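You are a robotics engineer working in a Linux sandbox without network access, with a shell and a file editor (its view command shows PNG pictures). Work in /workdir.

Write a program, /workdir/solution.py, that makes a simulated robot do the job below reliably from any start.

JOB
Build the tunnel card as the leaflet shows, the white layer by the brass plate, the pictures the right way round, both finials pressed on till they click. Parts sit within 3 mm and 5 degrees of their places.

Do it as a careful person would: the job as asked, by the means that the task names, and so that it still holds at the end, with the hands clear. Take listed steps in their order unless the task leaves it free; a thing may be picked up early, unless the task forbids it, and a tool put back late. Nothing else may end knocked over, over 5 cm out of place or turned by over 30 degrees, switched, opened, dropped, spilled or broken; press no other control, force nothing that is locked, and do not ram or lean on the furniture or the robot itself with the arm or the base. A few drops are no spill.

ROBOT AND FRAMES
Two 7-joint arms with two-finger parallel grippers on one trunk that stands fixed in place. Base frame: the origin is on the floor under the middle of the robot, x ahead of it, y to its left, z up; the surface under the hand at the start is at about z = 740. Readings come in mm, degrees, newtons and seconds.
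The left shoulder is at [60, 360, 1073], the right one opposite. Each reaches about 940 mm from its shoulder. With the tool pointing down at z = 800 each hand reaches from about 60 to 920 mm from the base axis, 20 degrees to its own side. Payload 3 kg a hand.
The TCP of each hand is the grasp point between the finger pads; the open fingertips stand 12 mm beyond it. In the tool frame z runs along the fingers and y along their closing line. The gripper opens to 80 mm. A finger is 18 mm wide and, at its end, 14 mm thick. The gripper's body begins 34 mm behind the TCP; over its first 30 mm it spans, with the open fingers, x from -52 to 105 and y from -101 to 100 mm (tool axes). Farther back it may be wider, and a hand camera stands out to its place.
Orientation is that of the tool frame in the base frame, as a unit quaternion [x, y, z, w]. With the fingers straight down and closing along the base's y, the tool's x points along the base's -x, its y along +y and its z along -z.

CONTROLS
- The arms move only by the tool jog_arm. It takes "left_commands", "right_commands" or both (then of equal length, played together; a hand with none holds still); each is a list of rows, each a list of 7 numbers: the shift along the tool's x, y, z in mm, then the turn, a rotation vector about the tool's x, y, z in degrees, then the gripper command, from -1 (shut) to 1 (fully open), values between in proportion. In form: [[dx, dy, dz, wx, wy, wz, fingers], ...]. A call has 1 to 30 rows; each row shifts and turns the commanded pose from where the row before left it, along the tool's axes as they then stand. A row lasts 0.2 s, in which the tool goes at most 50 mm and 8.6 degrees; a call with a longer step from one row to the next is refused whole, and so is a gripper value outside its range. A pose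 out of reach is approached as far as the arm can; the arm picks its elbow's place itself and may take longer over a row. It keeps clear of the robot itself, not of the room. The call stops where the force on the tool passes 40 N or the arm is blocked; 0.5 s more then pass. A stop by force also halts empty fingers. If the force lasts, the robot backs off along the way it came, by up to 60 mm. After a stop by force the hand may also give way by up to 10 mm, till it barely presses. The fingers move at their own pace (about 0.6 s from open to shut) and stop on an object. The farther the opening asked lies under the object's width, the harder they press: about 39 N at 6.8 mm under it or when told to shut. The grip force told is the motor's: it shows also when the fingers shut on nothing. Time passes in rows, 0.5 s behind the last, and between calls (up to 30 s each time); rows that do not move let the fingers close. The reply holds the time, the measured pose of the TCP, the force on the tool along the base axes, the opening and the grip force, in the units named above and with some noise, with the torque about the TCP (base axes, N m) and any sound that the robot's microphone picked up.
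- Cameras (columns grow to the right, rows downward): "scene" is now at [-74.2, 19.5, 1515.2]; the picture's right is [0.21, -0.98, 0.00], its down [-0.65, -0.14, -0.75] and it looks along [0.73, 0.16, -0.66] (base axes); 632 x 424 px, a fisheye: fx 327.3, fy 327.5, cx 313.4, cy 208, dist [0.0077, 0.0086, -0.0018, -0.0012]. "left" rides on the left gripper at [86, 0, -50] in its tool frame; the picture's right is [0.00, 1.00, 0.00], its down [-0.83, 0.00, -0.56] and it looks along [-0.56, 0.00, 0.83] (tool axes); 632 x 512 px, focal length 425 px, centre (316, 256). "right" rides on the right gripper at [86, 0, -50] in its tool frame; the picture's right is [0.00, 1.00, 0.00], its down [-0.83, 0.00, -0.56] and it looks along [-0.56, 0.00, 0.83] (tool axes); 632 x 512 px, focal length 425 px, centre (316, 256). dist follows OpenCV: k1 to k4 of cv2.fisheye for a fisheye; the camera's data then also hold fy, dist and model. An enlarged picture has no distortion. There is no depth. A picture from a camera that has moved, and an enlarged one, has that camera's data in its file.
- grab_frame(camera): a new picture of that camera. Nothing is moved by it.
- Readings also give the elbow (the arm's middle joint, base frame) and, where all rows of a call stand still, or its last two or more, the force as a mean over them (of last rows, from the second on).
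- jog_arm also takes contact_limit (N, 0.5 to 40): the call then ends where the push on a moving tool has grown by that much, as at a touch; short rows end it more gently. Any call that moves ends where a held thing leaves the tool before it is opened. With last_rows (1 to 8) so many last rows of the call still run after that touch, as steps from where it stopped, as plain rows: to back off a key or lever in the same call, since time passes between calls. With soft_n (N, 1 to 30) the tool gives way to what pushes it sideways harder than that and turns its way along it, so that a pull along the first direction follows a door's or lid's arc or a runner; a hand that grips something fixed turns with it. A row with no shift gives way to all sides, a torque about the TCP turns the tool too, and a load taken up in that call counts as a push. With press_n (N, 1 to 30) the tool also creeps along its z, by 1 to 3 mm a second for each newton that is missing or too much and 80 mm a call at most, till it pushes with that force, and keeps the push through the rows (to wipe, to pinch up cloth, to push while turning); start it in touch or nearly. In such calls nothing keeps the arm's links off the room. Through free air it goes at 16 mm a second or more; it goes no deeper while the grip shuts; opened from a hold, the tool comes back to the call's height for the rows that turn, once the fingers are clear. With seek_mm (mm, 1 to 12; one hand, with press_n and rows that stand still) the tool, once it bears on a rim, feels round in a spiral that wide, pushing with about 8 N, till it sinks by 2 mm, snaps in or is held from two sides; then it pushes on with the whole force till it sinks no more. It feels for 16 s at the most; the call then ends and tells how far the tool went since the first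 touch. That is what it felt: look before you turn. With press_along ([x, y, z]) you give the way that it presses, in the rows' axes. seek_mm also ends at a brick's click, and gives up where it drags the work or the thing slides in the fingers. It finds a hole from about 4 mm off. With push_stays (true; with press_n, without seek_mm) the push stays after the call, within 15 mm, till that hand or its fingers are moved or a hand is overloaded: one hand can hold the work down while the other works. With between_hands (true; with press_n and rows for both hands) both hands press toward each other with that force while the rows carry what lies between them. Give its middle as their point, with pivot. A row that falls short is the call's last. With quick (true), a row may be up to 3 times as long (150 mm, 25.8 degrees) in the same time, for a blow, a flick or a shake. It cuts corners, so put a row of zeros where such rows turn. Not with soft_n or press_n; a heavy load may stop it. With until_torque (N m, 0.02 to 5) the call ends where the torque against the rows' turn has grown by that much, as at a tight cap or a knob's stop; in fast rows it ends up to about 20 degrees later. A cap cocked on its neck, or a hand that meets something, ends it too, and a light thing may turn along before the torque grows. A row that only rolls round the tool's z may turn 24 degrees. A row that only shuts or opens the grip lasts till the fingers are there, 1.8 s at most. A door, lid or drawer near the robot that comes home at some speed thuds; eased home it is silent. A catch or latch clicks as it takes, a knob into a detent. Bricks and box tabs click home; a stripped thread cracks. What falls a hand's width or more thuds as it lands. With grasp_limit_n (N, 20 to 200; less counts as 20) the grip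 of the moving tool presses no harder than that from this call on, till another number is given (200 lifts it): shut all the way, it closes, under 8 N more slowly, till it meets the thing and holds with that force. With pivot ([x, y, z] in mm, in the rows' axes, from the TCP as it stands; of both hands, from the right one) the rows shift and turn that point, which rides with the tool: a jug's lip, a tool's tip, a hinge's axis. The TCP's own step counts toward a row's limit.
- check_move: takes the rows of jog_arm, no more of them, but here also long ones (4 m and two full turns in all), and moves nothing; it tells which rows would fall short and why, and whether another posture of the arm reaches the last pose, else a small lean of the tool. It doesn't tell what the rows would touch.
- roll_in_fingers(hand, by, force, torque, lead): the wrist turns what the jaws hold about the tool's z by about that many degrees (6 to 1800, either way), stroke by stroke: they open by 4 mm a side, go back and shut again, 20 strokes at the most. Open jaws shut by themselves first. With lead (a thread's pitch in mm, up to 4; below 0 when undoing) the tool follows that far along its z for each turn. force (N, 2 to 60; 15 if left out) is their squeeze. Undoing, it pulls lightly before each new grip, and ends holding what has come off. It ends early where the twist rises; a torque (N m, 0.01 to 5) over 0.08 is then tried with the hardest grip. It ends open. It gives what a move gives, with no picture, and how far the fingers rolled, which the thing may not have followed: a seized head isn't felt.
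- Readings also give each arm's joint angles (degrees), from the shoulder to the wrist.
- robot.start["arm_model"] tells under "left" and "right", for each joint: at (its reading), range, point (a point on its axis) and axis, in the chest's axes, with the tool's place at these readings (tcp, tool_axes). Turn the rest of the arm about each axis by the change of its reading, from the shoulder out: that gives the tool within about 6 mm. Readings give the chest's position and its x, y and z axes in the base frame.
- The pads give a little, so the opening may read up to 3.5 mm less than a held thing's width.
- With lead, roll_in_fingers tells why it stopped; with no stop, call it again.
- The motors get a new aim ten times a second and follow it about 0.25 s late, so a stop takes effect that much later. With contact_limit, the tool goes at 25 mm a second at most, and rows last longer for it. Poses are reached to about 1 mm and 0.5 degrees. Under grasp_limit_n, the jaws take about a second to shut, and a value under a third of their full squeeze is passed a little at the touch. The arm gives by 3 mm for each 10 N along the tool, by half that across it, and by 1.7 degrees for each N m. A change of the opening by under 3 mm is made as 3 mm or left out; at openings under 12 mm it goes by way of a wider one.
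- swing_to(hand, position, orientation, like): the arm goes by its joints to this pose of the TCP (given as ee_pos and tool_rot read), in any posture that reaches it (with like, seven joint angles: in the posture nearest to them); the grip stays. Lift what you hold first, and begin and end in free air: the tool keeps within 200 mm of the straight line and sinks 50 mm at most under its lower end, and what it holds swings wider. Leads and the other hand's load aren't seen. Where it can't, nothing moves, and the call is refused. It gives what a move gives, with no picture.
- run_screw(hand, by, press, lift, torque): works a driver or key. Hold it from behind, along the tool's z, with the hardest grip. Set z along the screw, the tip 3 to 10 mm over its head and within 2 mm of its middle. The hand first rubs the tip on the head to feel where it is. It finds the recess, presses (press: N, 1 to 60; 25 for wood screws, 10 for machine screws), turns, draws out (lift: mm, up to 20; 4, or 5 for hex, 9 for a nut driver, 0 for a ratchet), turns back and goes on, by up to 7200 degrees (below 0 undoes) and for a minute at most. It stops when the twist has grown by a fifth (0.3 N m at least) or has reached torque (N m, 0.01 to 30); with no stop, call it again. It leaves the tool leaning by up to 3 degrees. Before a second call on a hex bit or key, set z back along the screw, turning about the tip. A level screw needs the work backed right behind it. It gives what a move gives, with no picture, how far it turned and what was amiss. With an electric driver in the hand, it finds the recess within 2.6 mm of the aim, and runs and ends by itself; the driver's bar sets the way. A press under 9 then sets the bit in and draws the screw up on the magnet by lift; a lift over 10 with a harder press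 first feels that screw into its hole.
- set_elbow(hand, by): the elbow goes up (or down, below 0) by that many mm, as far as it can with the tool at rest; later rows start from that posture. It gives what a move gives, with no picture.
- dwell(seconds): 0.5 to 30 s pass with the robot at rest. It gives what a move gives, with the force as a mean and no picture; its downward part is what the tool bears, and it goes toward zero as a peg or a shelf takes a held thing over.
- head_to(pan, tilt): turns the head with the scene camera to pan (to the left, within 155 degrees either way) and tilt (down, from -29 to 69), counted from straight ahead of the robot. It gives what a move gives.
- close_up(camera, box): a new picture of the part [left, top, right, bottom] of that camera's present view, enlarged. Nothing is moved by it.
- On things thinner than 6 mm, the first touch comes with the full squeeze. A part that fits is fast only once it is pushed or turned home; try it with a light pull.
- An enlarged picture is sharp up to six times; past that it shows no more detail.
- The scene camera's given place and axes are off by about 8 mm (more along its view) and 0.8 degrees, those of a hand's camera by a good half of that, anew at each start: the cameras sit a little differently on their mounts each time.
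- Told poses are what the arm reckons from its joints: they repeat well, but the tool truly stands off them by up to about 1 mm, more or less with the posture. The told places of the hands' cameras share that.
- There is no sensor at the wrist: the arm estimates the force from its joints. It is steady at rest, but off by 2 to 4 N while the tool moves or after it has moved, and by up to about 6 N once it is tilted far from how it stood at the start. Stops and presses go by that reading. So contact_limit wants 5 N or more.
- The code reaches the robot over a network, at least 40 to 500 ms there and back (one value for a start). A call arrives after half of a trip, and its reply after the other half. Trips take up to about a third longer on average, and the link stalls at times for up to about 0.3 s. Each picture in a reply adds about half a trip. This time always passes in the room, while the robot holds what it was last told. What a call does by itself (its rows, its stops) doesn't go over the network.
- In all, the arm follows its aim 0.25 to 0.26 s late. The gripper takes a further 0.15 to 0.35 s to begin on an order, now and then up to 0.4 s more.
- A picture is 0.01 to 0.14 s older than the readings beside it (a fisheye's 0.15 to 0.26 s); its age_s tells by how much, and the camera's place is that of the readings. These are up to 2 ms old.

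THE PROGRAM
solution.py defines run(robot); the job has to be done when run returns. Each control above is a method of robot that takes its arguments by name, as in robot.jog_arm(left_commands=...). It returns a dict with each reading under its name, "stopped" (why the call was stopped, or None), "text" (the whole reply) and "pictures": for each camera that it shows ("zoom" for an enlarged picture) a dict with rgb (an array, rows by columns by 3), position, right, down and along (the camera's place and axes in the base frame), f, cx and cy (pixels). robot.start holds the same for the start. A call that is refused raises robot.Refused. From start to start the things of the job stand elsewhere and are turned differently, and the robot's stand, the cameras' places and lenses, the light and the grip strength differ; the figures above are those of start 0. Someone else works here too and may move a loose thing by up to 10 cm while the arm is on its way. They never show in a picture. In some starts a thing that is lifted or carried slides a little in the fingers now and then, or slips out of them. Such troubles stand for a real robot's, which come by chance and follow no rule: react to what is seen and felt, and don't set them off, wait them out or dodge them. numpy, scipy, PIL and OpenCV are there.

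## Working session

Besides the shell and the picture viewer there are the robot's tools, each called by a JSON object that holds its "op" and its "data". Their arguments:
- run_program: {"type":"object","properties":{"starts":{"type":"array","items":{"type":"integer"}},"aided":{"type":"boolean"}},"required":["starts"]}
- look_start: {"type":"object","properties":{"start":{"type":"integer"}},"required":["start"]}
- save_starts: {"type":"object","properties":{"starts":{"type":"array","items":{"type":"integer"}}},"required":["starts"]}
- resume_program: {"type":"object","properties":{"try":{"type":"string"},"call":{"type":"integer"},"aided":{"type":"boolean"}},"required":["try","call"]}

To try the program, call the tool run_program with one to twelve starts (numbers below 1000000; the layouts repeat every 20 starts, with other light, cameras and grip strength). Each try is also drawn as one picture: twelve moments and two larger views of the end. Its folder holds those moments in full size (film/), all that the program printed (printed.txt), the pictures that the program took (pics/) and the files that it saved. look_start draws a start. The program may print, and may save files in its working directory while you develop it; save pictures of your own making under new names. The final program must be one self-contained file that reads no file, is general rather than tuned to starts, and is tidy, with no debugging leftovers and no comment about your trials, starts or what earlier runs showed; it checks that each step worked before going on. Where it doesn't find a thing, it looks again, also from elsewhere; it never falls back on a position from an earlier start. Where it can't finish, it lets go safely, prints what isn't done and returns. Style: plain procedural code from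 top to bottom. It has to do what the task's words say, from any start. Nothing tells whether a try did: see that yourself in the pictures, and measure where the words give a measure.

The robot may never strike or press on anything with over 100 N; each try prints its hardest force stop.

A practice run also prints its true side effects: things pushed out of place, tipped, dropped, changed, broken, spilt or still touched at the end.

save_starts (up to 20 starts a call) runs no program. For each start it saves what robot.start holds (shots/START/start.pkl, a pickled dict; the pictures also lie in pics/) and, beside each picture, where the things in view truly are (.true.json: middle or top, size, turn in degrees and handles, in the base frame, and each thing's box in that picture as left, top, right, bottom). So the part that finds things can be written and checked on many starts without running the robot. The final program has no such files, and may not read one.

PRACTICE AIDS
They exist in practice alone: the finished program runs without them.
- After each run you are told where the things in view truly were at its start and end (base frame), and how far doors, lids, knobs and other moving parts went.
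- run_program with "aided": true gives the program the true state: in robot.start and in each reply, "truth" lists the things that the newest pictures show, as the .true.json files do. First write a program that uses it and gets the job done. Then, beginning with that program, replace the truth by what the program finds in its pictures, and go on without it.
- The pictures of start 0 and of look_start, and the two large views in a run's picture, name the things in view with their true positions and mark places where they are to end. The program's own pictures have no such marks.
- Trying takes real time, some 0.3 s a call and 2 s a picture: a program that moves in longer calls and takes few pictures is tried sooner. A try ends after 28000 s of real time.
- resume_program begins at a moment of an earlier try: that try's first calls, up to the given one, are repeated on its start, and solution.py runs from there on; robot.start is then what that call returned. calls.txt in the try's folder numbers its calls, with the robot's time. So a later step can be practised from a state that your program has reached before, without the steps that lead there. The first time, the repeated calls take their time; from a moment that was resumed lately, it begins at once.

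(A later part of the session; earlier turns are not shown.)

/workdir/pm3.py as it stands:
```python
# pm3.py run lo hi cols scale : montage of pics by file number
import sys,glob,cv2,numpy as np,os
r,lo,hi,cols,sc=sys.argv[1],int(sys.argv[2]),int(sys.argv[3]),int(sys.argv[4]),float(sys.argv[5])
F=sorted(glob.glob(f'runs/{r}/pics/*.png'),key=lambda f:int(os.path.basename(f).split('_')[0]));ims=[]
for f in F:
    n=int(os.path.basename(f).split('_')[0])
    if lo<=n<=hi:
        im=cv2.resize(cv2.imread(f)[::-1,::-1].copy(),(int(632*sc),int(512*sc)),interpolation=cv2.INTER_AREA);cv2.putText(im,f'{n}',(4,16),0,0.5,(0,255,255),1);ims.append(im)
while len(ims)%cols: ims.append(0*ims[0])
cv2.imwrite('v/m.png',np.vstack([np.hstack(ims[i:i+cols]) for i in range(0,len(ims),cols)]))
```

View /workdir/v/m.png

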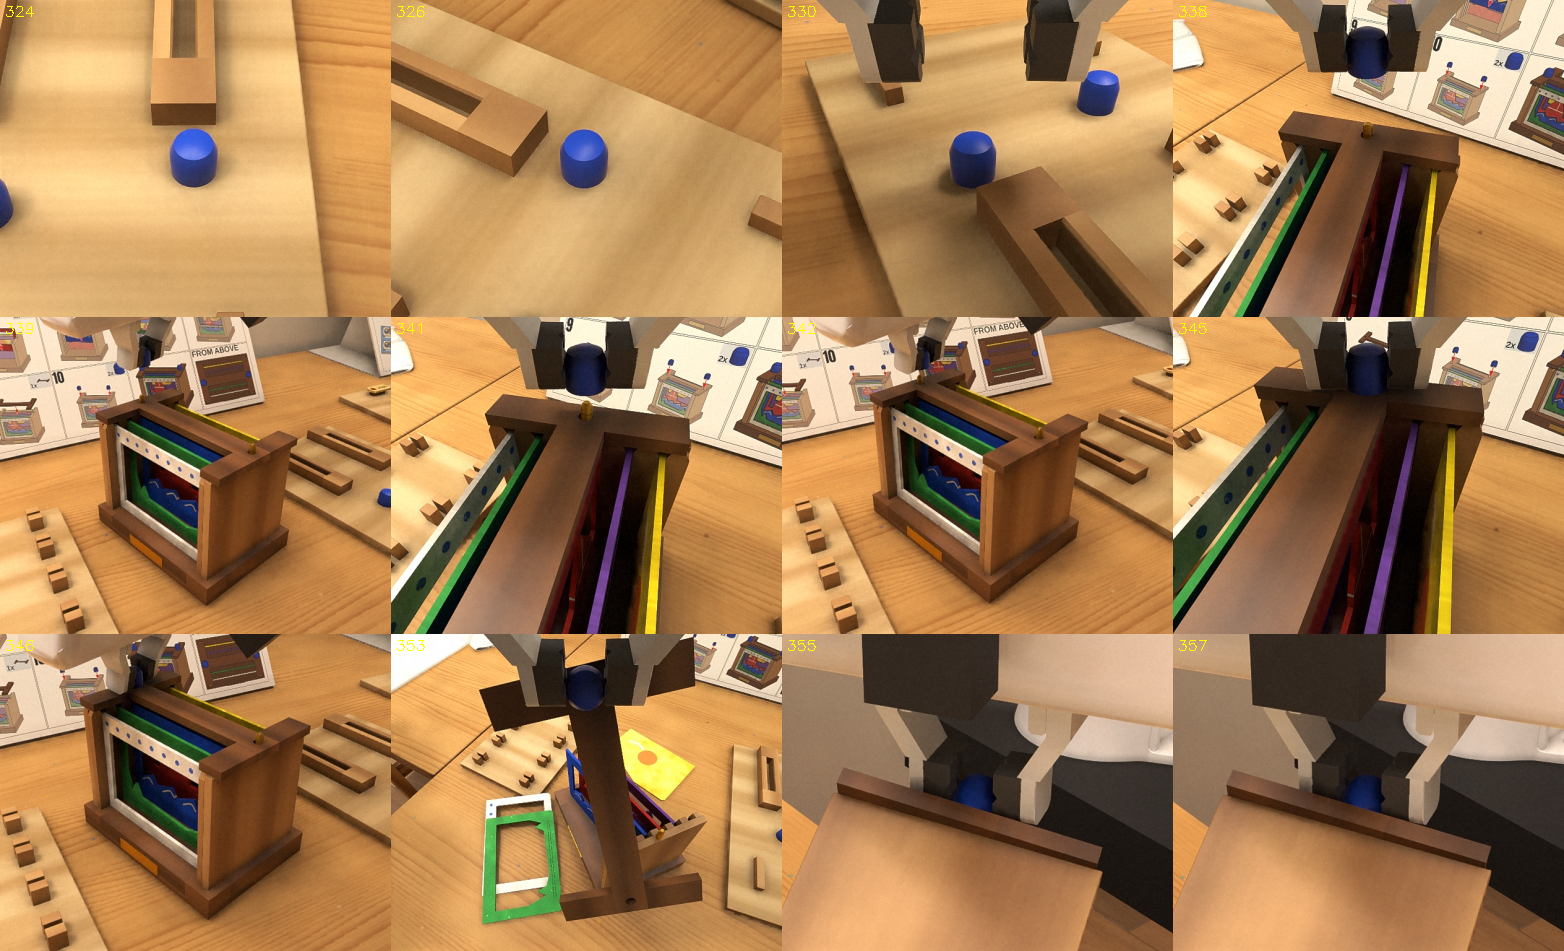

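```bash
cd /workdir && cat src/e_card.py; cat src/z_dev.py; cat src/r10.py
```

```text
# ---------------------------------------------------------------- the plinth and the cameras

def calibrate(hand):
    """Finds how the hand's camera really sits, from views of the plinth from several sides."""
    sightings, outward = [], heading(S.pose['plinth'][:3, 3] - shoulder(hand))
    park(OTHER[hand])
    for turn, steep, distance in ((-75, 54, 200), (-30, 42, 330), (30, 66, 190), (75, 54, 300)):
        cross_over(hand, viewpoint(hand, ['plinth'], distance,
                                   lambda yaw, elevation: abs(yaw - outward - turn) / 8 + abs(elevation - steep) / 8))
        view = picture(hand, outline(['plinth']) * 1.3 - 0.3 * S.pose['plinth'][:3, 3])
        motion, share = fit([view], {'plinth': S.pose['plinth']}, (9, 9, 5, 0.5, 0.5, 3), S.pose['plinth'])
        if share < 0.7:
            raise Setback('the plinth is not where it was')
        seen = motion @ S.pose['plinth']
        pieces = visible_pieces(view, {'plinth': seen}, solids(skip=['plinth']))
        sightings.append((view, apply(inv(seen), pieces.mean(1)), *nearest_edges(view, pieces, 3)))

    def plinth_at(x):
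        return frame((*seen[:2, 3] + x[:2], TABLE + 20), (0, 0, heading(seen[:2, 0]) + x[2]))

    def residuals(x):
        """x: the plinth's place, the mount's error, and a small error of the arm in each view."""
        out = [x[3:9] / (5, 5, 5, 0.6, 0.6, 0.6)]
        for (view, model, points, normals, weights), wobble in zip(sightings, x[9:].reshape(-1, 6)):
            uv = pixels({**view, 'eye': view['told'] @ twist(x[3:9] + wobble)}, apply(plinth_at(x), model))
            out += [((uv - points) * normals).sum(1) * np.sqrt(weights) / 0.5, wobble / (0.3, 0.3, 0.3, 0.06, 0.06, 0.06)]
        return np.concatenate(out)

    x = least_squares(residuals, np.zeros(9 + 6 * len(sightings))).x
    x = least_squares(residuals, x, loss='soft_l1').x
    if np.abs(x[9:].reshape(-1, 6)[:, :3]).max() > 1.5:
        raise Setback('the views of the plinth disagree')
    S.mount_error[hand], S.pose['plinth'] = twist(x[3:9]), plinth_at(x)
    return [{**view, 'eye': view['told'] @ S.mount_error[hand]} for view, *_ in sightings]


def face_the_plate(views):
    """Turns the plinth's frame so that the brass plate is on its -y face."""
    evidence = []
    for view, y in itertools.product(views, (-52, 52)):
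        eye = apply(inv(S.pose['plinth']), view['eye'][:3, 3])
        spots = apply(S.pose['plinth'], [(x, y, -9) for x in (-12, -4, 4, 12, -45, -35, 35, 45)])
        if eye[1] / y > 1.8 and in_sight(view, spots, solids()).all():
            red = sample(view['image'], pixels(view, spots)[None])[0, :, 0]
            shines = np.median(red[:4]) / np.median(red[4:])
            evidence.append(np.clip(shines - 1.4, -0.4, 0.8) * np.sign(y))
    if abs(sum(evidence)) < 0.25:
        raise Setback('the brass plate was not made out')
    if sum(evidence) > 0:
        S.pose['plinth'] = S.pose['plinth'] @ frame(turn=(0, 0, 180))


def take_stock():
    """Finds the plinth, sets the cameras right by it, and notes roughly where the other parts are."""
    S.pose, views = {}, survey()
    found = [option for view in views[0::4] + views[1::4] for option in candidates('plinth', [view], False)[:1]]
    S.pose['plinth'] = max(found, key=lambda option: option[1])[0]
    S.back = S.pose['plinth'][0, 3] + 130
    face_the_plate(calibrate('left') + calibrate('right'))
    S.overview = S.first_survey = views = [{**view, 'eye': view['told'] @ S.mount_error[view['hand']]} for view in views]
    for name in list(PLACES)[1:]:
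        for pose, rating in candidates(name, views, False, kin(name))[:1]:
            if rating > 0.7:
                S.pose[name] = pose
    if {'top bar', 'first side'} <= set(S.pose) and (inv(S.pose['top bar']) @ S.pose['first side'])[1, 3] < 0:
        S.pose['top bar'] = S.pose['top bar'] @ frame(turn=(0, 0, 180))  # its rest reaches on under the sides, toward +y
    S.holders = [(pose, HOLDERS[kind(name)]) for name, pose in S.pose.items() if kind(name) in HOLDERS]
    S.back = max(S.back, outline([name for name in S.pose if kind(name) != 'finial'])[:, 0].max() + 30)
    S.built = ['plinth']


# ---------------------------------------------------------------- the card

def goals(name):
    """The poses that are right for the part on the card."""
    turns = {'bar': (0, 180), 'finial': range(0, 360, 30)}.get(kind(name), (0,))
    return [S.pose['plinth'] @ PLACES[name] @ frame(turn=(0, 0, turn)) for turn in turns]


def misfit(name):
    """How the part stands off its place: sideways, upward, and by angle."""
    d = min((untwist(inv(goal) @ S.pose[name]) for goal in goals(name)), key=norm)
    return norm(d[:2]), d[2], norm(d[3:]) * (kind(name) != 'finial') + tilt(S.pose[name]) / 3 * (kind(name) == 'finial')


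def in_place(name):
    aside, up, angle = misfit(name)
    return aside < 2.2 and abs(up) < 1.8 and angle < 2.2


def settle_card(plinth):
    """Notes the plinth's pose, and that of the parts on it."""
    S.pose['plinth'] = plinth
    S.pose.update({name: goals(name)[0] for name in S.built})


def anchored(view):
    """The view, with its eye shifted so that it shows the card where that is known to be."""
    card = {name: S.pose[name] for name in S.built}
    motion, share = fit([view], card, (2, 2, 1.2, 0.15, 0.15, 1), S.pose['plinth'])
    if share < 0.6:
        raise Setback('the card does not look as it should')
    return {**view, 'eye': inv(motion) @ view['eye']}


def find_card():
    """Measures the plinth anew, and searches for it if it has been moved; returns the close views."""
    was = S.pose['plinth']
    for attempt in range(2):
        views = look_round(nearer_hand('plinth'), S.built, 320, 3)
        if measure(views, S.built, (5, 5, 0.4, 0, 0, 3), least=0.7) or measure(views, ['plinth'], (5, 5, 0.4, 0, 0, 3)):
            settle_card(S.pose['plinth'])
            return views
        if attempt == 0:
            for name in S.built:
                del S.pose[name]
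            found = candidates('plinth', survey(), False, [was])
            plinth = found[0][0] if found else was
            settle_card(plinth @ frame(turn=(0, 0, 180 * (plinth[:2, 0] @ was[:2, 0] < 0))))
    settle_card(was)
    raise Setback('the card was not found')


def seen_on_card(name, views):
    """Measures a part at its place, where it may stand proud or lean; tells whether the views show it there."""
    options = []
    for up in (0, 4, 8, 12, 16):
        pose = raised(goals(name)[0], up)
        motion, share = fit(views, {name: pose}, (0.8, 0.8, 1.2, 0.5, 2, 0.5), pose @ frame(centre(name) * 2))
        options.append((share - up / 200, motion @ pose))
    share, S.pose[name] = max(options, key=lambda option: option[0])
    return share > 0.55 + doubt(name, S.pose[name], views)


def audit():
    """Looks the card over from the top down; a part that is not seen in its place no longer counts as built.

    A side that merely leans does count: it is held apart by a wedged layer, and rights itself once that is drawn out.
    """
    views = [anchored(view) for view in find_card()]
    for name in S.built[:0:-1]:
        if seen_on_card(name, views) and (in_place(name) or kind(name) == 'side' and misfit(name)[1] < 3):
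            S.pose[name] = goals(name)[0]
            if kind(name) == 'bar':  # it locks in, and hides, all that is under it
                return
        else:
            S.built.remove(name)



# ======== development hooks
import pickle, time, traceback, sys, os
np.set_printoptions(precision=2, suppress=True, linewidth=200)
_print = print
def print(*a, **k):
    if 'file' in k: return _print(*a, **k)
    with open('log.txt', 'a') as f: _print(*a, file=f)
    if str(a[0]).startswith(('Setback', 'Not done', 'The card')): _print(*[str(x)[:130] for x in a], 'c', D.calls)
D = types.SimpleNamespace(n=0, truth={}, last=[], t0=time.time(), calls=0, quiet=False)
class Spy:
    def __init__(s, r): s.r = r; s.start = r.start; s.Refused = r.Refused; s.note(r.start)
    def note(s, out):
        if out.get('truth') is not None:
            D.last = out['truth'] if isinstance(out['truth'], list) else out['truth'].get('things', [])
        for line in out.get('text', '').split('\n'):
            if 'heard' in line.lower(): print('    [heard]', line, 'c', D.calls)
        if out.get('stopped'): print('    [stopped]', out['stopped'][:150], 't', out.get('t'), 'c', D.calls)
    def __getattr__(s, k):
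        f = getattr(s.r, k)
        def g(**kw):
            out = f(**kw); D.calls += 1; s.note(out); return out
        return g
def truth_pose(t):
    n = t['name']; up = 10 if 'plinth' in n else 42.3 if 'side' in n else 42 if 'layer' in n else 3.5 if 'bar' in n else 7.8
    return frame(np.add(t['centre'], (0, 0, up)), (0, 0, t['yaw']))
def mine(t):
    n = t['name']
    return 'plinth' if 'plinth' in n else 'side' if 'grooved' in n else 'finial' if 'finial' in n else 'top bar' if n == 'top bar' else n.split()[0] + ' layer' if n.endswith(' layer') else None
def from_truth(): pass
_picture, _fit, _run, _jog = picture, fit, run, jog
def jog(hand, rows, **o):
    why = _jog(hand, rows, **o)
    print(hand, D.calls, len(rows), untwist(tool(hand)).round(1), np.round(S.reply[hand + '_joint angles']), round(arm_state(hand, tool(hand))[0]), np.array(S.reply[hand + '_contact_force']), width(hand), why, file=open('jog.txt', 'a'))
    return why
def picture(hand, points=None):
    v = _picture(hand, points); D.n += 1; v['n'] = D.n; v['truth'] = list(D.last)
    pickle.dump({**v, 'image': cv2.imencode('.jpg', np.clip(v['image'] + .5, 0, 255).astype(np.uint8)[:, :, ::-1], [cv2.IMWRITE_JPEG_QUALITY, 97, cv2.IMWRITE_JPEG_SAMPLING_FACTOR, cv2.IMWRITE_JPEG_SAMPLING_FACTOR_444])[1], 'poses': dict(S.pose), 'table_colour': dict(S.table_colour), 'built': list(S.built)}, open(f'v{D.n:03d}.pkl', 'wb'))
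    return v
def versus(name, pose, views):
    c = apply(pose, centre(name) + (0, 0, 0)); near = [t for v in views for t in v['truth'] if mine(t) and mine(t) in name]
    if not near: return ''
    t = min(near, key=lambda t: norm(c - t['centre']))
    return f"vs {(c - t['centre']).round(1)} tilt {tilt(pose):.0f}/{t['tilt']} yaw {heading(pose[:, 0]):.0f}/{t['yaw']:.0f}"
def fit(views, poses, sigma, about):
    motion, share = _fit(views, poses, sigma, about)
    if D.quiet: return motion, share
    new = {n: motion @ p for n, p in poses.items()}; first = list(poses)[0]; counts = []
    for view in views:
        im = cv2.imread(f"o{view['n']:03d}.jpg") if len(poses) == 1 and first != 'plinth' and first in S.held.values() and len(views) < 3 and os.path.exists(f"o{view['n']:03d}.jpg") else None
        if im is None: im = np.clip(view['image'], 0, 255).astype(np.uint8)[:, :, ::-1].copy()
        pieces = visible_pieces(view, new, solids(skip=poses)); counts.append(len(pieces))
        if len(pieces):
            pts, nn, w = nearest_edges(view, pieces, 3); uv = pixels(view, pieces).mean(1); ok = (w > 0) & (abs(((pts - uv) * nn).sum(1)) < 1.5)
            for p, o in zip(uv, ok): cv2.circle(im, (int(p[0]), int(p[1])), 2, (0, 255, 0) if o else (255, 0, 255), -1)
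        cv2.imwrite(f"o{view['n']:03d}.jpg", im)
    print(f"    v{[v['n'] for v in views]} {first}{'+' * (len(poses) - 1)} {share:.2f}/{counts} d", untwist(inv(about) @ motion @ about).round(1), versus(first, new[first], views))
    return motion, share
_candidates = candidates
def candidates(name, views, anyhow, hints=()):
    for v in views:
        if 'new' in v and not os.path.exists(f"n{v['n']:03d}.png"): cv2.imwrite(f"n{v['n']:03d}.png", (v['new'] * 255).astype(np.uint8))
    D.quiet = True; out = _candidates(name, views, anyhow, hints); D.quiet = False
    print('  cand', name, anyhow, [v['n'] for v in views], *[f'| {r:.2f} {versus(name, p, views)}' for p, r in out[:3]])
    return out
_ratings = ratings
def ratings(*a):
    q = D.quiet; D.quiet = True; out = _ratings(*a); D.quiet = q
    return out
def brief(x):
    if isinstance(x, np.ndarray) and x.shape == (4, 4): return str(untwist(x).round(1))
    if isinstance(x, (list, tuple)): return '(' + ' '.join(brief(y) for y in x[:6]) + ')'
    return f"v{x['n']}" if isinstance(x, dict) else f'{x:.2f}' if isinstance(x, float) else str(x)
def traced(n, before=True):
    f = globals()[n]
    def g(*a, **k):
        if before:
            print(' ', n, brief(a), 'c', D.calls, 't', S.reply['t'])
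            if n in ('build_in', 'audit'): pickle.dump({k: v for k, v in vars(S).items() if k not in ('robot', 'reply')}, open(f's{D.calls:04d}.pkl', 'wb'))
        out = f(*a, **k)
        if not before: print('   ', n, brief(a), '->', brief(out))
        return out
    globals()[n] = g
for n in ('build_in', 'audit', 'put', 'take', 'press_home', 'take_stock', 'survey', 'press_till_click', 'study', 'hand_over', 'set_down', 'drag_to_edge', 'turn_over', 'straighten'):
    if n in globals(): traced(n)
_travel = travel
def travel(hand, goal):
    ok = _travel(hand, goal)
    if not ok: print('    [short]', hand, untwist(inv(goal) @ tool(hand)).round(1), np.round(S.reply[hand + '_joint angles']), 'c', D.calls)
    return ok
for n in ('plan', 'inspect', 'misfit', 'ratings'):
    if n in globals(): traced(n, False)
DROPS = {}
_jog2 = jog
def jog(hand, rows, **o):
    name = S.held[hand]
    if name in DROPS and not o and np.abs(rows).sum() > 1:
        DROPS[name] -= len(rows)
        if DROPS[name] < 0:
            k = len(rows) + DROPS.pop(name)
            if k > 26: _jog2(hand, rows[:k - 2]); rows = rows[k - 2:]; k = 2
            g = (width(hand) + 14) / 40 - 1
            S.reply = S.robot.jog_arm(**{hand + '_commands': [[*map(float, r), -1.0 if i < k else g] for i, r in enumerate([*rows[:k + 3], *np.zeros((1, 6))])]})
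            _jog2(hand, np.zeros((5, 6))); print('    [test drop]', name, S.pose[name][:3, 3].round())
            return 'the held thing left the tool'
    return _jog2(hand, rows, **o)
def resumed(robot, state):
    vars(S).update(pickle.load(open(state, 'rb')))
    robot.start = dict(robot.start); robot.start.setdefault('arm_model', pickle.load(open('/workdir/shots/0/start.pkl', 'rb'))['arm_model'])
    if not hasattr(S, 'first_survey'):
        S.first_survey = [pickle.load(open(os.path.dirname(state) + f'/v{n:03d}.pkl', 'rb')) for n in range(1, 9)]
        for v in S.first_survey: v['image'] = cv2.imdecode(v['image'], 1)[:, :, ::-1].astype(np.float32); v['eye'] = v['told'] @ S.mount_error[v['hand']]
    if not hasattr(S, 'searches'):
        S.searches = 0; H = S.holders; side = H[0][0]; bar = H[-1][0]
        if (inv(bar) @ side)[1, 3] < 0: bar = bar @ frame(turn=(0, 0, 180))
        S.holders = [(p, HOLDERS['side']) for p, b in H[:2]] + H[2:-1] + [(bar, HOLDERS['bar'])]
    S.robot, S.reply = robot, robot.start; D.calls = int(state[-8:-4])
def run(robot):
    try: _run(Spy(robot))
    except Exception: traceback.print_exc(file=sys.stdout)
    _print('end t', S.reply['t'], 'real', round(time.time() - D.t0), 'calls', D.calls)
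def tr(tag, names=('yellow layer',)):
    print(tag, [(t['name'][:5], t['centre'], t['yaw'], t['tilt']) for t in D.last if mine(t) in names], [width(h) for h in SIGN], 'c', D.calls)
def run(robot):
    try:
        robot = Spy(robot); resumed(robot, '/workdir/runs/031_start317/s0089.pkl')
        name = 'yellow layer'; locate(name); take(name); hand = 'left'
        travel(hand, down((420, 40, TABLE + 95), 70) @ frame(turn=(20, 0, 0)))
        fingers(hand, 40); S.held[hand] = None; S.hints[name] = [S.pose.pop(name)]
        move(hand, [raised(tool(hand), 80)]); locate(name); tr('lying'); print(S.pose[name])
        pickle.dump({k: v for k, v in vars(S).items() if k not in ('robot', 'reply')}, open(f's{D.calls:04d}.pkl', 'wb'))
        for opening in (76, 50):
            opts = []
            for a, b, s in itertools.product((1, -1), repeat=3):
                d = opening / 2 - 6 - 9
                for p in jaws((a * (60 - d * .707), 0, -d * .707), b * Y, (a * X - Z) * .7071, 1.2, opening - 12, 12, 0, (0,)):
                    at = S.pose[name] @ p.grip
                    opts += [(strain(h, at) + slant(at) + clash(at, opening, solids([name])), h, p) for h in SIGN]
            _, hand, p = min(opts, key=lambda o: o[0]); at = S.pose[name] @ p.grip
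            fingers(hand, p.opening); travel(hand, at @ frame((0, 0, -40))); picture(hand)
            follow(hand, [at @ frame((0, 0, -12))], 10); feel_toward(hand, at @ frame((0, 0, 3)), 1); move(hand, [tool(hand) @ frame((0, 0, -1))]); picture(hand); tr('down')
            S.grip[hand] = -1; jog(hand, np.zeros((8, 6)), grasp_limit_n=20); picture(hand); tr('shut')
            follow(hand, [raised(tool(hand), 60)], 5); picture(hand); tr('up')
            if width(hand) > 10: break
            locate(name)
    except Exception: traceback.print_exc(file=sys.stdout)
```

```bash
cd /workdir && sed -n 280,395p runs/034_start402/calls.txt | awk '{printf "%s %s %s;", $1,$2,substr($4,1,3)}'; echo; ls runs/034_start402/pics | grep png | awk -F_ '$1>=320' | tr '\n' ' '; python3 pm3.py 034_start402 335 400 6 0.41; cat src/d_find.py
```

```text
280 542.5 jog;281 548.5 jog;282 548.6 clo;283 549.8 jog;284 551.6 jog;285 553.6 jog;286 555.2 jog;287 559.4 jog;288 564.4 jog;289 564.4 clo;290 564.9 clo;291 566.8 jog;292 566.9 clo;293 567.4 clo;294 570.0 jog;295 573.0 jog;296 576.0 jog;297 576.1 clo;298 576.5 clo;299 579.6 jog;300 581.2 jog;301 581.3 clo;302 581.8 clo;303 587.3 jog;304 594.0 jog;305 596.2 jog;306 596.3 clo;307 601.5 jog;308 601.6 clo;309 603.8 jog;310 607.5 jog;311 609.9 jog;312 612.9 jog;313 614.3 jog;314 618.3 jog;315 622.0 jog;316 622.1 clo;317 625.0 jog;318 625.1 clo;319 629.7 jog;320 629.8 clo;321 637.5 jog;322 639.1 swi;323 642.2 jog;324 642.3 clo;325 645.3 jog;326 645.4 clo;327 648.5 jog;328 651.3 jog;329 651.4 clo;330 655.2 jog;331 655.3 clo;332 658.5 jog;333 658.6 clo;334 662.7 jog;335 665.5 jog;336 668.9 jog;337 668.9 gra;338 671.6 jog;339 671.7 gra;340 674.2 jog;341 674.3 gra;342 676.8 jog;343 676.9 gra;344 679.1 jog;345 682.5 jog;346 685.7 jog;347 685.8 gra;348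 688.1 jog;349 688.2 gra;350 690.7 jog;351 690.8 gra;352 693.1 jog;353 693.1 gra;354 717.6 jog;355 722.4 jog;356 722.4 clo;357 728.8 jog;358 728.9 clo;359 734.2 jog;360 737.7 jog;361 737.8 clo;362 741.0 jog;363 741.1 clo;364 744.1 jog;365 746.6 jog;366 746.7 clo;367 748.0 jog;368 749.8 jog;369 751.5 jog;370 753.1 jog;371 757.1 jog;372 762.1 jog;373 762.2 clo;374 762.6 clo;375 764.6 jog;376 764.7 clo;377 765.0 clo;378 767.8 jog;379 770.8 jog;380 770.8 clo;381 771.2 clo;382 774.1 jog;383 775.7 jog;384 775.8 clo;385 776.4 clo;386 781.6 jog;387 785.5 jog;388 785.6 clo;389 788.7 jog;390 788.8 clo;391 793.4 jog;392 793.4 clo;393 801.5 jog;
320_zoom.png 328_zoom.png 329_zoom.png 331_zoom.png 332_zoom.png 336_zoom.png 337_zoom.png 340_zoom.png 341_zoom.png 346_zoom.png 348_zoom.png 356_zoom.png 358_zoom.png 361_zoom.png 365_zoom.png 367_zoom.png 370_zoom.png 372_zoom.png 374_zoom.png 379_left.png 381_left.png 383_left.png 385_left.png 389_right.png 391_right.png 393_right.png 395_right.png 399_zoom.png 401_zoom.png 404_zoom.png 406_zoom.png 409_zoom.png 417_zoom.png 418_zoom.png 420_zoom.png 421_zoom.png 424_zoom.png 425_zoom.png 428_zoom.png 429_zoom.png 432_zoom.png 434_zoom.png 436_zoom.png # ---------------------------------------------------------------- searching for a part

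# Colours against the table's, as logarithms (brightness, red over green, green over blue): mean and spread.
COLOURS = {'plinth': ((-0.35, 0.04, -0.18), (0.35, 0.09, 0.13)), 'bar': ((-0.38, 0.06, -0.16), (0.3, 0.08, 0.12)),
           'side': ((-0.42, 0.09, 0.02), (0.45, 0.09, 0.16)), 'finial': ((-0.55, -0.52, -1.3), (0.6, 0.2, 0.33)),
           'yellow': ((-0.6, -0.05, 1.4), (0.6, 0.35, 0.65)), 'purple': ((-0.6, 0.22, -1.05), (0.6, 0.2, 0.35)),
           'red': ((-0.85, 1, 0.05), (0.7, 0.37, 0.35)), 'blue': ((-0.8, -0.65, -1.15), (0.7, 0.35, 0.4)),
           'green': ((-0.8, -0.85, 0.4), (0.7, 0.35, 0.35)), 'white': ((0.2, -0.22, -0.42), (0.45, 0.11, 0.16)),
           'table': ((0, 0, 0), (0.3, 0.08, 0.13))}
BENCH = np.array([(300, -520, TABLE), (930, 460, TABLE + 130)])  # the room in which parts are looked for


def table_colour(views):
    logs = np.log(np.vstack([view['image'][::4, ::4].reshape(-1, 3) for view in views]) + 8)
    warmth = logs[:, 0] - logs[:, 2]
    return np.median(logs[warmth >= np.median(warmth)], axis=0)


def likeness(view, name):
    """For each pixel, how well it has the part's colour."""
    logs = np.log(view['image'] + 8) - S.table_colour[view['hand']]
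    tint = np.dstack([logs.mean(2), logs[..., 0] - logs[..., 1], logs[..., 1] - logs[..., 2]])
    mean, spread = COLOURS.get(kind(name)) or COLOURS[name.split()[0]]
    return np.exp(-0.5 * (((tint - mean) / spread) ** 2).sum(2)).astype(np.float32)


def edge_maps(view):
    """How clear an edge each pixel shows, for eight directions; the edges of known parts are left out."""
    gx, gy = (cv2.Sobel(view['image'], -1, *order) / 4 for order in ((1, 0), (0, 1)))
    level = view['image'].mean(2) + 25
    unknown = np.ones(level.shape, np.uint8)
    if S.pose:
        for a, b in pixels(view, visible_pieces(view, S.pose, [])).astype(int):
            cv2.line(unknown, a, b, 0, 4)
    maps = []
    for angle in np.arange(8) * math.pi / 8:
        c, s = math.cos(angle), math.sin(angle)
        contrast = (norm(gy * c - gx * s, axis=2) - 0.7 * norm(gx * c + gy * s, axis=2)) / level
        maps.append(np.clip((contrast - 0.04) / 0.12, 0, 1) * unknown)
    return np.dstack(maps).astype(np.float32)


def novelty(view, earlier):
    """For each pixel, 1 where it shows something that an earlier view from the same place did not, else a little."""
    grid = np.dstack(np.meshgrid(*map(np.arange, view['size']))) + 0.5
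    points = apply(view['eye'], 450 * np.dstack([(grid - view['centre']) / view['f'], np.ones(grid.shape[:2])]))
    now, then = np.log(view['image'] + 20), np.log(sample(earlier['image'], pixels(earlier, points)) + 20)
    now -= np.median(now - then, axis=(0, 1))
    excess = np.maximum(now - cv2.dilate(then, np.ones((5, 5))), cv2.erode(then, np.ones((5, 5))) - now).max(2)
    return 0.2 + 0.8 * cv2.dilate(np.float32(cv2.blur(excess, (3, 3)) > 0.08), np.ones((11, 11)))


def depth_map(view):
    """For each pixel, how far off the nearest known part or hand is."""
    depth = np.full(view['size'][::-1], 9999, np.float32)
    for pose, boxes in solids() + view['hands']:
        for box in boxes:
            points = apply(pose, corners([box]))
            distances = apply(inv(view['eye']), points)[:, 2]
            if distances.min() > 10:
                hull = cv2.convexHull(pixels(view, points).astype(np.int32))
                covered = cv2.fillConvexPoly(np.zeros(depth.shape, np.uint8), hull, 1)
                depth[(covered > 0) & (depth > distances.mean())] = distances.mean()
    return depth


def probes(name):
    """For each octant that an eye may be in, the ends of pieces of the part's edges that it sees."""
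    pieces = []
    for signs in itertools.product((-1, 1), repeat=3):
        along = -np.array(signs) / math.sqrt(3)
        eye = frame(centre(name) - 400 * along, Rotation.align_vectors([along], [(0, 0, 1)])[0].as_rotvec(degrees=True))
        seen = visible_pieces({'eye': eye, 'f': 1400, 'centre': 400, 'size': 800, 'hands': []}, {name: np.eye(4)}, [])
        pieces.append(seen[np.linspace(0, len(seen) - 1, 56).astype(int)].reshape(-1, 3))
    return np.array(pieces) - centre(name)


def look_up(view, image, turns, places, points):
    """The sum and count of the image's values under the points of many trial poses.

    If the image has channels, the points go in pairs, and each pair is looked up in the channel of its direction.
    """
    eye = inv(view['eye']).astype(np.float32)
    d = points.astype(np.float32) @ (eye[:3, :3] @ turns.astype(np.float32)).transpose(0, 2, 1)
    d += apply(eye, places).astype(np.float32)[:, None]
    uv = d[..., :2] * (np.float32(view['f']) / np.maximum(d[..., 2:], 1)) + view['centre'].astype(np.float32)
    channel = 0
    if image.ndim == 3:
        run, uv, d = uv[:, 1::2] - uv[:, 0::2], (uv[:, 1::2] + uv[:, 0::2]) / 2, d[:, 0::2]
        channel = np.rint(np.arctan2(run[..., 1], run[..., 0]) * (8 / math.pi)).astype(int) % 8
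    u, v = uv[..., 0].astype(int), uv[..., 1].astype(int)
    shown = (u > 0) & (v > 0) & (u < image.shape[1]) & (v < image.shape[0])
    u, v = u * shown, v * shown
    shown &= d[..., 2] < view['depth'][v, u] + 10
    return (np.atleast_3d(image)[v, u, channel] * shown).sum(1), shown.sum(1)


def mean_over(readings, least):
    """The mean of what look_up read in several views, counting at least so many points."""
    total, count = np.sum(readings, axis=0)
    return total / np.maximum(count, least)


def guesses(name, views, anyhow, hints):
    """Poses in which the part might be, best first: standing as it was laid out, or lying anyhow.

    Many trial poses are strewn over the bench, most where its colour shows and near the hints.
    Those that lie best on its colour and on edges are varied, in ever smaller steps.
    """
    views = [{**view, 'depth': depth_map(view)} for view in views]
    inside, outside, pieces = skin(name, 32) - centre(name), halo(name, 24) - centre(name), probes(name)
    box = extent(name) - centre(name)
    box = corners([np.column_stack([box.min(0), box.max(0)]).ravel()])
    radius, enough = norm(box[0]), min(2, len(views))
    colours = [likeness(view, name) for view in views]
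    colours = [c * (1 - 0.8 * cv2.blur(c, (int(radius) + 20,) * 2)) * view.get('new', 1) for view, c in zip(views, colours)]
    edges = [edge_maps(view) * np.atleast_3d(np.float32(view.get('new', 1))) for view in views]

    def colour_score(turns, places, points, blur):
        return mean_over([look_up(view, cv2.GaussianBlur(c, (0, 0), blur), turns, places, points)
                          for view, c in zip(views, colours)], len(points) * enough)

    def edge_score(turns, places, reach):
        readings, disc = [], cv2.getStructuringElement(cv2.MORPH_ELLIPSE, (reach * 2 - 1,) * 2)
        for view, e in zip(views, edges):
            e = cv2.GaussianBlur(cv2.dilate(e, disc), (0, 0), reach / 2)
            e -= 0.7 * cv2.blur(e.mean(2), (25, 25))[..., None]
            octant = (np.einsum('nij,ni->nj', turns, view['eye'][:3, 3] - places) > 0) @ (4, 2, 1)
            readings.append(look_up(view, e, turns, places, pieces[octant]))
        return mean_over(readings, 56 * enough)

    def settle(turns, places):
        """Lifts the trial poses out of the table; a standing part has its known height."""
        lowest = (turns[:, 2] @ box.T).min(1)
        places[:, 2] = np.maximum(places[:, 2], TABLE - lowest) if anyhow else TABLE + STANDS_ON[kind(name)] - lowest
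        return places

    n, rng = 90000, S.rng
    places = rng.uniform(*BENCH, (n, 3))
    if not anyhow:
        places = settle(np.eye(3)[None], places)
    weight = colour_score(np.eye(3)[None].repeat(n, 0), places, np.zeros((1, 3)), radius / 4) ** 2 + 1e-9
    places = places[rng.choice(n, n, p=weight / weight.sum())] + rng.normal(size=(n, 3)) * radius / 8
    yaws, upright = rng.uniform(0, 360, n), np.zeros(n, bool)
    for i, hint in enumerate(hints):
        near = np.arange(i, n // 3, len(hints))
        places[near, :2] = apply(hint, centre(name))[:2] + rng.normal(size=(len(near), 2)) * rng.choice((20, 50), (len(near), 1))
        near = near[::1 + anyhow]
        yaws[near], upright[near] = rng.normal(heading(hint[:, 0]), 5, len(near)), True
    turns = Rotation.from_euler('z', yaws[:, None], degrees=True).as_matrix()
    if anyhow:
        square = Rotation.create_group('O').as_matrix()[rng.integers(24, size=n)]
        askew = Rotation.from_rotvec(rng.normal(size=(n, 3)) * rng.choice((0, 0.15, 0.6), (n, 1))).as_matrix()
        turns = turns @ np.where(upright[:, None, None], np.eye(3), square) @ askew
        places[:, 2] -= 120 * (rng.random(n) < 0.4)
    places = settle(turns, places)
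    best = np.argsort(-colour_score(turns, places, inside[:12], 4) - 0.1 * rng.random(n))[:n // 3]
    turns, places = turns[best], places[best]
    for reach in (8, 6, 5, 4, 3, 2, 2):
        if reach < 8:
            fresh = (np.arange(len(places) * 30) % 30 > 0)[:, None]
            change = rng.normal(size=(len(fresh), 6)) * fresh * reach * rng.uniform(0.3, 1.1, (len(fresh), 1))
            change[:, 3:] *= np.array((anyhow, anyhow, 1)) / max(radius, 30)
            turns = Rotation.from_rotvec(change[:, 3:]).as_matrix() @ turns.repeat(30, 0)
            places = settle(turns, places.repeat(30, 0) + change[:, :3])
        score = edge_score(turns, places, reach) + 0.9 * colour_score(turns, places, inside, reach / 2)
        order = np.argsort(0.7 * colour_score(turns, places, outside, reach / 2) - score)
        cells = np.rint(np.hstack([places / 12, turns[:, :, 2] * 2, turns[:, :, 0] * 2 * (radius > 20)]))[order]
        order = order[np.sort(np.unique(cells, axis=0, return_index=True)[1])]
        regions = np.rint(places[order, :2] / (radius + 10)) @ (1, 1000)
        rank = np.array([np.sum(regions[:i] == region) for i, region in enumerate(regions[:3000])])
        best = order[np.sort(np.argsort(rank // (reach * 3), kind='stable')[:reach * 45])]
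        turns, places = turns[best], places[best]
    found = []
    for turn, place in zip(turns, places):
        if all(norm(place - apply(other, centre(name))) > max(radius / 3, 14) for other in found):
            found.append(frame(place, Rotation.from_matrix(turn).as_rotvec(degrees=True)) @ frame(-centre(name)))
    return found


def patchiness(name, pose, views):
    """How far the edges along one of the part's axes are missing, as they are where wood grain mimics the others."""
    found, sought = np.full(3, 3.0), np.full(3, 3.0)
    for view in views:
        pieces = visible_pieces(view, {name: pose}, solids(skip=[name]))
        if len(pieces):
            points, _, weights = nearest_edges(view, pieces, 3)
            axes = abs((pieces[:, 1] - pieces[:, 0]) @ pose[:3, :3]).argmax(1)
            found += np.bincount(axes, (weights > 0) & (norm(points - pixels(view, pieces).mean(1), axis=1) < 2), 3)
            sought += np.bincount(axes, minlength=3)
    return max(0, 0.5 - min(found / sought))


def doubt(name, pose, views):
    """What speaks against a pose.

    The part floats, or lies inside another; its colour is not there, or spreads round a finial as paint does.
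    """
    points, others, on, beside = apply(pose, skin(name, 300)), solids(skip=[name]), [0.0], [0.0]
    floats = name not in S.held.values() and points[:, 2].min() > TABLE + 35 and not within(points, others, 12).any()
    overlap = within(apply(pose, skin(name, 300, inside=True)), others, 0).mean()
    against = 0.3 * floats + 2 * max(0, overlap - 0.15) + (patchiness(name, pose, views) if kind(name) in ('side', 'bar') else 0)
    for view in views:
        like = likeness(view, name)
        seen = in_sight(view, points, [(pose, SHAPES[name]['boxes']), *others])
        on += list(sample(like, pixels(view, points)[None])[0, seen])
        if kind(name) == 'finial' and seen.any():
            ring = apply(pose, centre(name)) + circle(0, 0, 14, 24) @ view['eye'][:3, :2].T
            beside += list(sample(like, pixels(view, ring)[None])[0, in_sight(view, ring, others)] > 0.03)
    return against + 2 * max(0, 0.27 - np.mean(on)) + max(0, np.mean(beside) - 0.1)


def facing(name, pose, views):
    """From -1 to 1: how far a layer's colour follows its skyline rather than that of the layer turned round."""
    if len(SKYLINES.get(name, ())) < 3:
        return 0.0
    x, z = np.mgrid[-48:49, -72:-14].reshape(2, -1)
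    own, mirrored = (np.interp(u, *np.transpose(SKYLINES[name])) for u in (x, -x))
    telling, found = (z < own - 0.5) & (z > mirrored + 0.5), []
    for view in views:
        eye = apply(inv(pose), view['eye'][:3, 3])
        y = np.full(len(x), -1.5 * np.sign(eye[1]) * np.sign(eye[2] + 60))
        pair = [apply(pose, np.column_stack([u, y, z])[telling]) for u in (x, -x)]
        seen = in_sight(view, pair[0], solids(skip=[name])) & in_sight(view, pair[1], solids(skip=[name]))
        solid, clear = (sample(likeness(view, name), pixels(view, points)[None])[0] > 0.03 for points in pair)
        found.append((abs(eye[1]) / norm(eye)) ** 2 * np.array([solid[seen].sum() - clear[seen].sum(), seen.sum() + 20]))
    return np.divide(*np.sum(found, axis=0))


def best_fit(name, guess, views, sigma, flips):
    """Fits the part near the guess, also turned end for end; returns the best pose and how well the views bear it out."""
    middle, options = frame(centre(name)), []
    for flip in [(0, 0, 0), *flips]:
        pose = guess @ middle @ frame(turn=flip) @ inv(middle)
        motion, share = fit(views, {name: pose}, sigma, pose @ middle)
        as_laid_out = pose[2, 2] + pose[0, 1] * (kind(name) == 'layer')
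        options.append((share + 0.02 * as_laid_out + 0.4 * facing(name, motion @ pose, views), motion @ pose, share))
    _, pose, share = max(options, key=lambda option: option[0])
    return pose, share - doubt(name, pose, views)


def ratings(name, pose, views, slack):
    """How well each view by itself bears the pose out, given so much slack."""
    sigma, against = np.multiply((1, 1, 1, 0.4, 0.4, 0.4), slack), doubt(name, pose, views)
    return [fit([view], {name: pose}, sigma, pose)[1] - against for view in views]


def candidates(name, views, anyhow, hints=()):
    """Poses of the part that the views bear out, each with its rating, best first."""
    sigma = (3, 3, 3, 3, 3, 3) if anyhow else (4, 4, 1, 1.5 * (kind(name) == 'layer'), 0, 4)
    flips = [(0, 0, 180)] * (kind(name) in ('side', 'layer')) + [(180, 0, 0), (0, 180, 0)] * anyhow
    if kind(name) == 'finial':
        sigma, flips = (2, 2, 3, 9 * anyhow, 9 * anyhow, 0), [(180, 0, 0)]
    twins = [pose for other, pose in S.pose.items() if other != name and kind(other) == kind(name)]
    free = [pose for pose in guesses(name, views, anyhow, hints) if all(apart(name, pose, twin) > 10 for twin in twins)]
    rated = [best_fit(name, guess, views, sigma, flips) for guess in free[:8 if anyhow or kind(name) == 'finial' else 5]]
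    return sorted([(pose, share - 0.02 * rank) for rank, (pose, share) in enumerate(rated)], key=lambda option: -option[1])


def survey(earlier=()):
    """Wide views of the bench by both hands: from fresh places, or from those of an earlier survey, to see what is new."""
    views, spots = [], ((540, 150, 0, 62), (720, 150, 0, 62), (700, 170, -45, 50), (620, -40, -70, 50))
    for (hand, spot), before in itertools.zip_longest(itertools.product(SIGN, spots), earlier):
        if S.held[hand]:
            continue
        x, y, yaw, elevation = spot + S.rng.uniform(-1, 1, 4) * (20, 30, 8, 4)
        fresh = eye_pose((x, SIGN[hand] * y, TABLE + 30), 450, SIGN[hand] * yaw, elevation)
        if S.grip[hand] < 1:
            fingers(hand, 80)
        travel(hand, before['hands'][0][0] if before else fresh)
        views.append(picture(hand))
        if before:
            views[-1]['new'] = novelty(views[-1], before)
        S.table_colour[hand] = table_colour([view for view in views if view['hand'] == hand])
    S.overview = views
    return views


def nearer_hand(name):
    """The free hand whose shoulder is nearer to the part."""
    return min(SIGN, key=lambda hand: norm(S.pose[name][:3, 3] - shoulder(hand)) + 1000 * bool(S.held[hand]))


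def close_fits(name, pose, views):
    """Fits of a loose part to close views, the likeliest first, each with its rating."""
    all_flips = [(0, 0, 180), (180, 0, 0), (0, 180, 0)]
    if kind(name) == 'finial':  # its outline tells little of its axis
        middle, back = frame(apply(pose, centre(name))), frame(-centre(name))
        lying = [middle @ frame(turn=(0, 0, yaw)) @ frame(turn=(0, 90, 0)) @ back for yaw in (0, 45, 90, 135)]
        starts = [(middle @ back, (4, 4, 4, 0, 0, 0))] + [(guess, (4, 4, 4, 15, 15, 0)) for guess in [pose, *lying]]
    elif tilt(pose) < 8:
        starts = [(pose, (4, 4, 2, 2, 1, 3)), (pose, (6, 6, 6, 4, 4, 4))]
    else:
        starts = [(pose, (3, 3, 3, 3, 3, 3)), (pose, (6, 6, 6, 5, 5, 5))]
    if apart(name, pose, goals(name)[0]) < 16:
        starts.insert(0, (goals(name)[0], (1, 1, 3, 0.5, 1, 0.5)))
    flips = all_flips[1:2] if kind(name) == 'finial' else all_flips[:1 if tilt(pose) < 8 else 3]
    for guess, sigma in starts:
        found, rating = best_fit(name, guess, views, sigma, flips)
        yield found, max(rating, min(ratings(name, found, views, 0.7)))


def inspect(name):
    """Measures a loose part closely from two sides; tells whether it is there."""
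    views, best = look_round(nearer_hand(name), [name], 250, 2), 0.76 if kind(name) == 'finial' or 'white' in name else 0.62
    found = False
    for pose, rating in close_fits(name, S.pose[name], views):
        if rating > best:
            S.pose[name], best, found = pose, rating, True
        if best > 0.8:
            break
    return found


def confirm(name, options):
    """Inspects the best few of these poses till the part is found in one."""
    tried = []
    for pose, rating in sorted(options, key=lambda option: -option[1]):
        if rating > 0.55 and len(tried) < 3 and all(norm(untwist(inv(pose) @ other)) > 12 for other in tried):
            tried.append(pose)
            S.pose[name] = pose
            if inspect(name):
                return True
            del S.pose[name]
    return False


def locate(name):
    """Makes sure where a loose part is; if it is not where it was, searches the bench, then the likeliest spots from nearer."""
    if name in S.pose and len(S.tried) != 3 and inspect(name):
        return
    if name in S.pose:
        S.hints[name].append(S.pose.pop(name))
    hints = S.hints[name][-2:]
    S.searches += 1
    views = survey(S.first_survey if hints and S.searches % 2 else ())
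    options = candidates(name, views, False, hints + kin(name)) + candidates(name, views, True, hints)
    if confirm(name, options):
        return
    for spot in [pose for pose, _ in sorted(options, key=lambda option: -option[1])[:1]] + hints[:1]:
        S.pose[name] = raised(spot, min(0, TABLE + 60 - apply(spot, centre(name))[2]))
        nearer = look_round(nearer_hand(name), [name], 300, 3, enlarged=False)
        if confirm(name, candidates(name, nearer, True, [S.pose.pop(name)])):
            return
    raise Setback(f'the {name} was not found')


def kin(name):
    """The poses of the other loose parts of the same kind; such parts are laid out side by side."""
    return [pose for other, pose in S.pose.items() if kind(other) == kind(name) and other not in [name, *S.built]]


def free_spot():
    """A place within reach of both hands with bare table all round it."""
    known = outline([name for name in S.pose if name not in S.held.values()])
    known = np.vstack([known, *(apply(pose, corners(boxes)) for pose, boxes in S.holders)])
    spots = np.array([(x, y, TABLE) for x in range(420, 600, 20) for y in range(-200, 201, 25)])
    disc = np.array([(*point, 0) for radius in (20, 45, 70) for point in circle(0, 0, radius, 12)])
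    points, bare = (spots[:, None] + disc).reshape(-1, 3), 0
    for view in S.overview:
        shown = sample(likeness(view, 'table'), pixels(view, points)[None])[0] > 0.2
        bare = np.maximum(bare, shown & in_sight(view, points, []))
    room = norm((spots[:, None] - known)[..., :2], axis=2).min(1)
    cost = 300 * (1 - bare.reshape(len(spots), -1).mean(1)) - np.minimum(room, 140) + norm(spots - (480, 0, TABLE), axis=1) / 5
    return spots[cost.argmin()]
```

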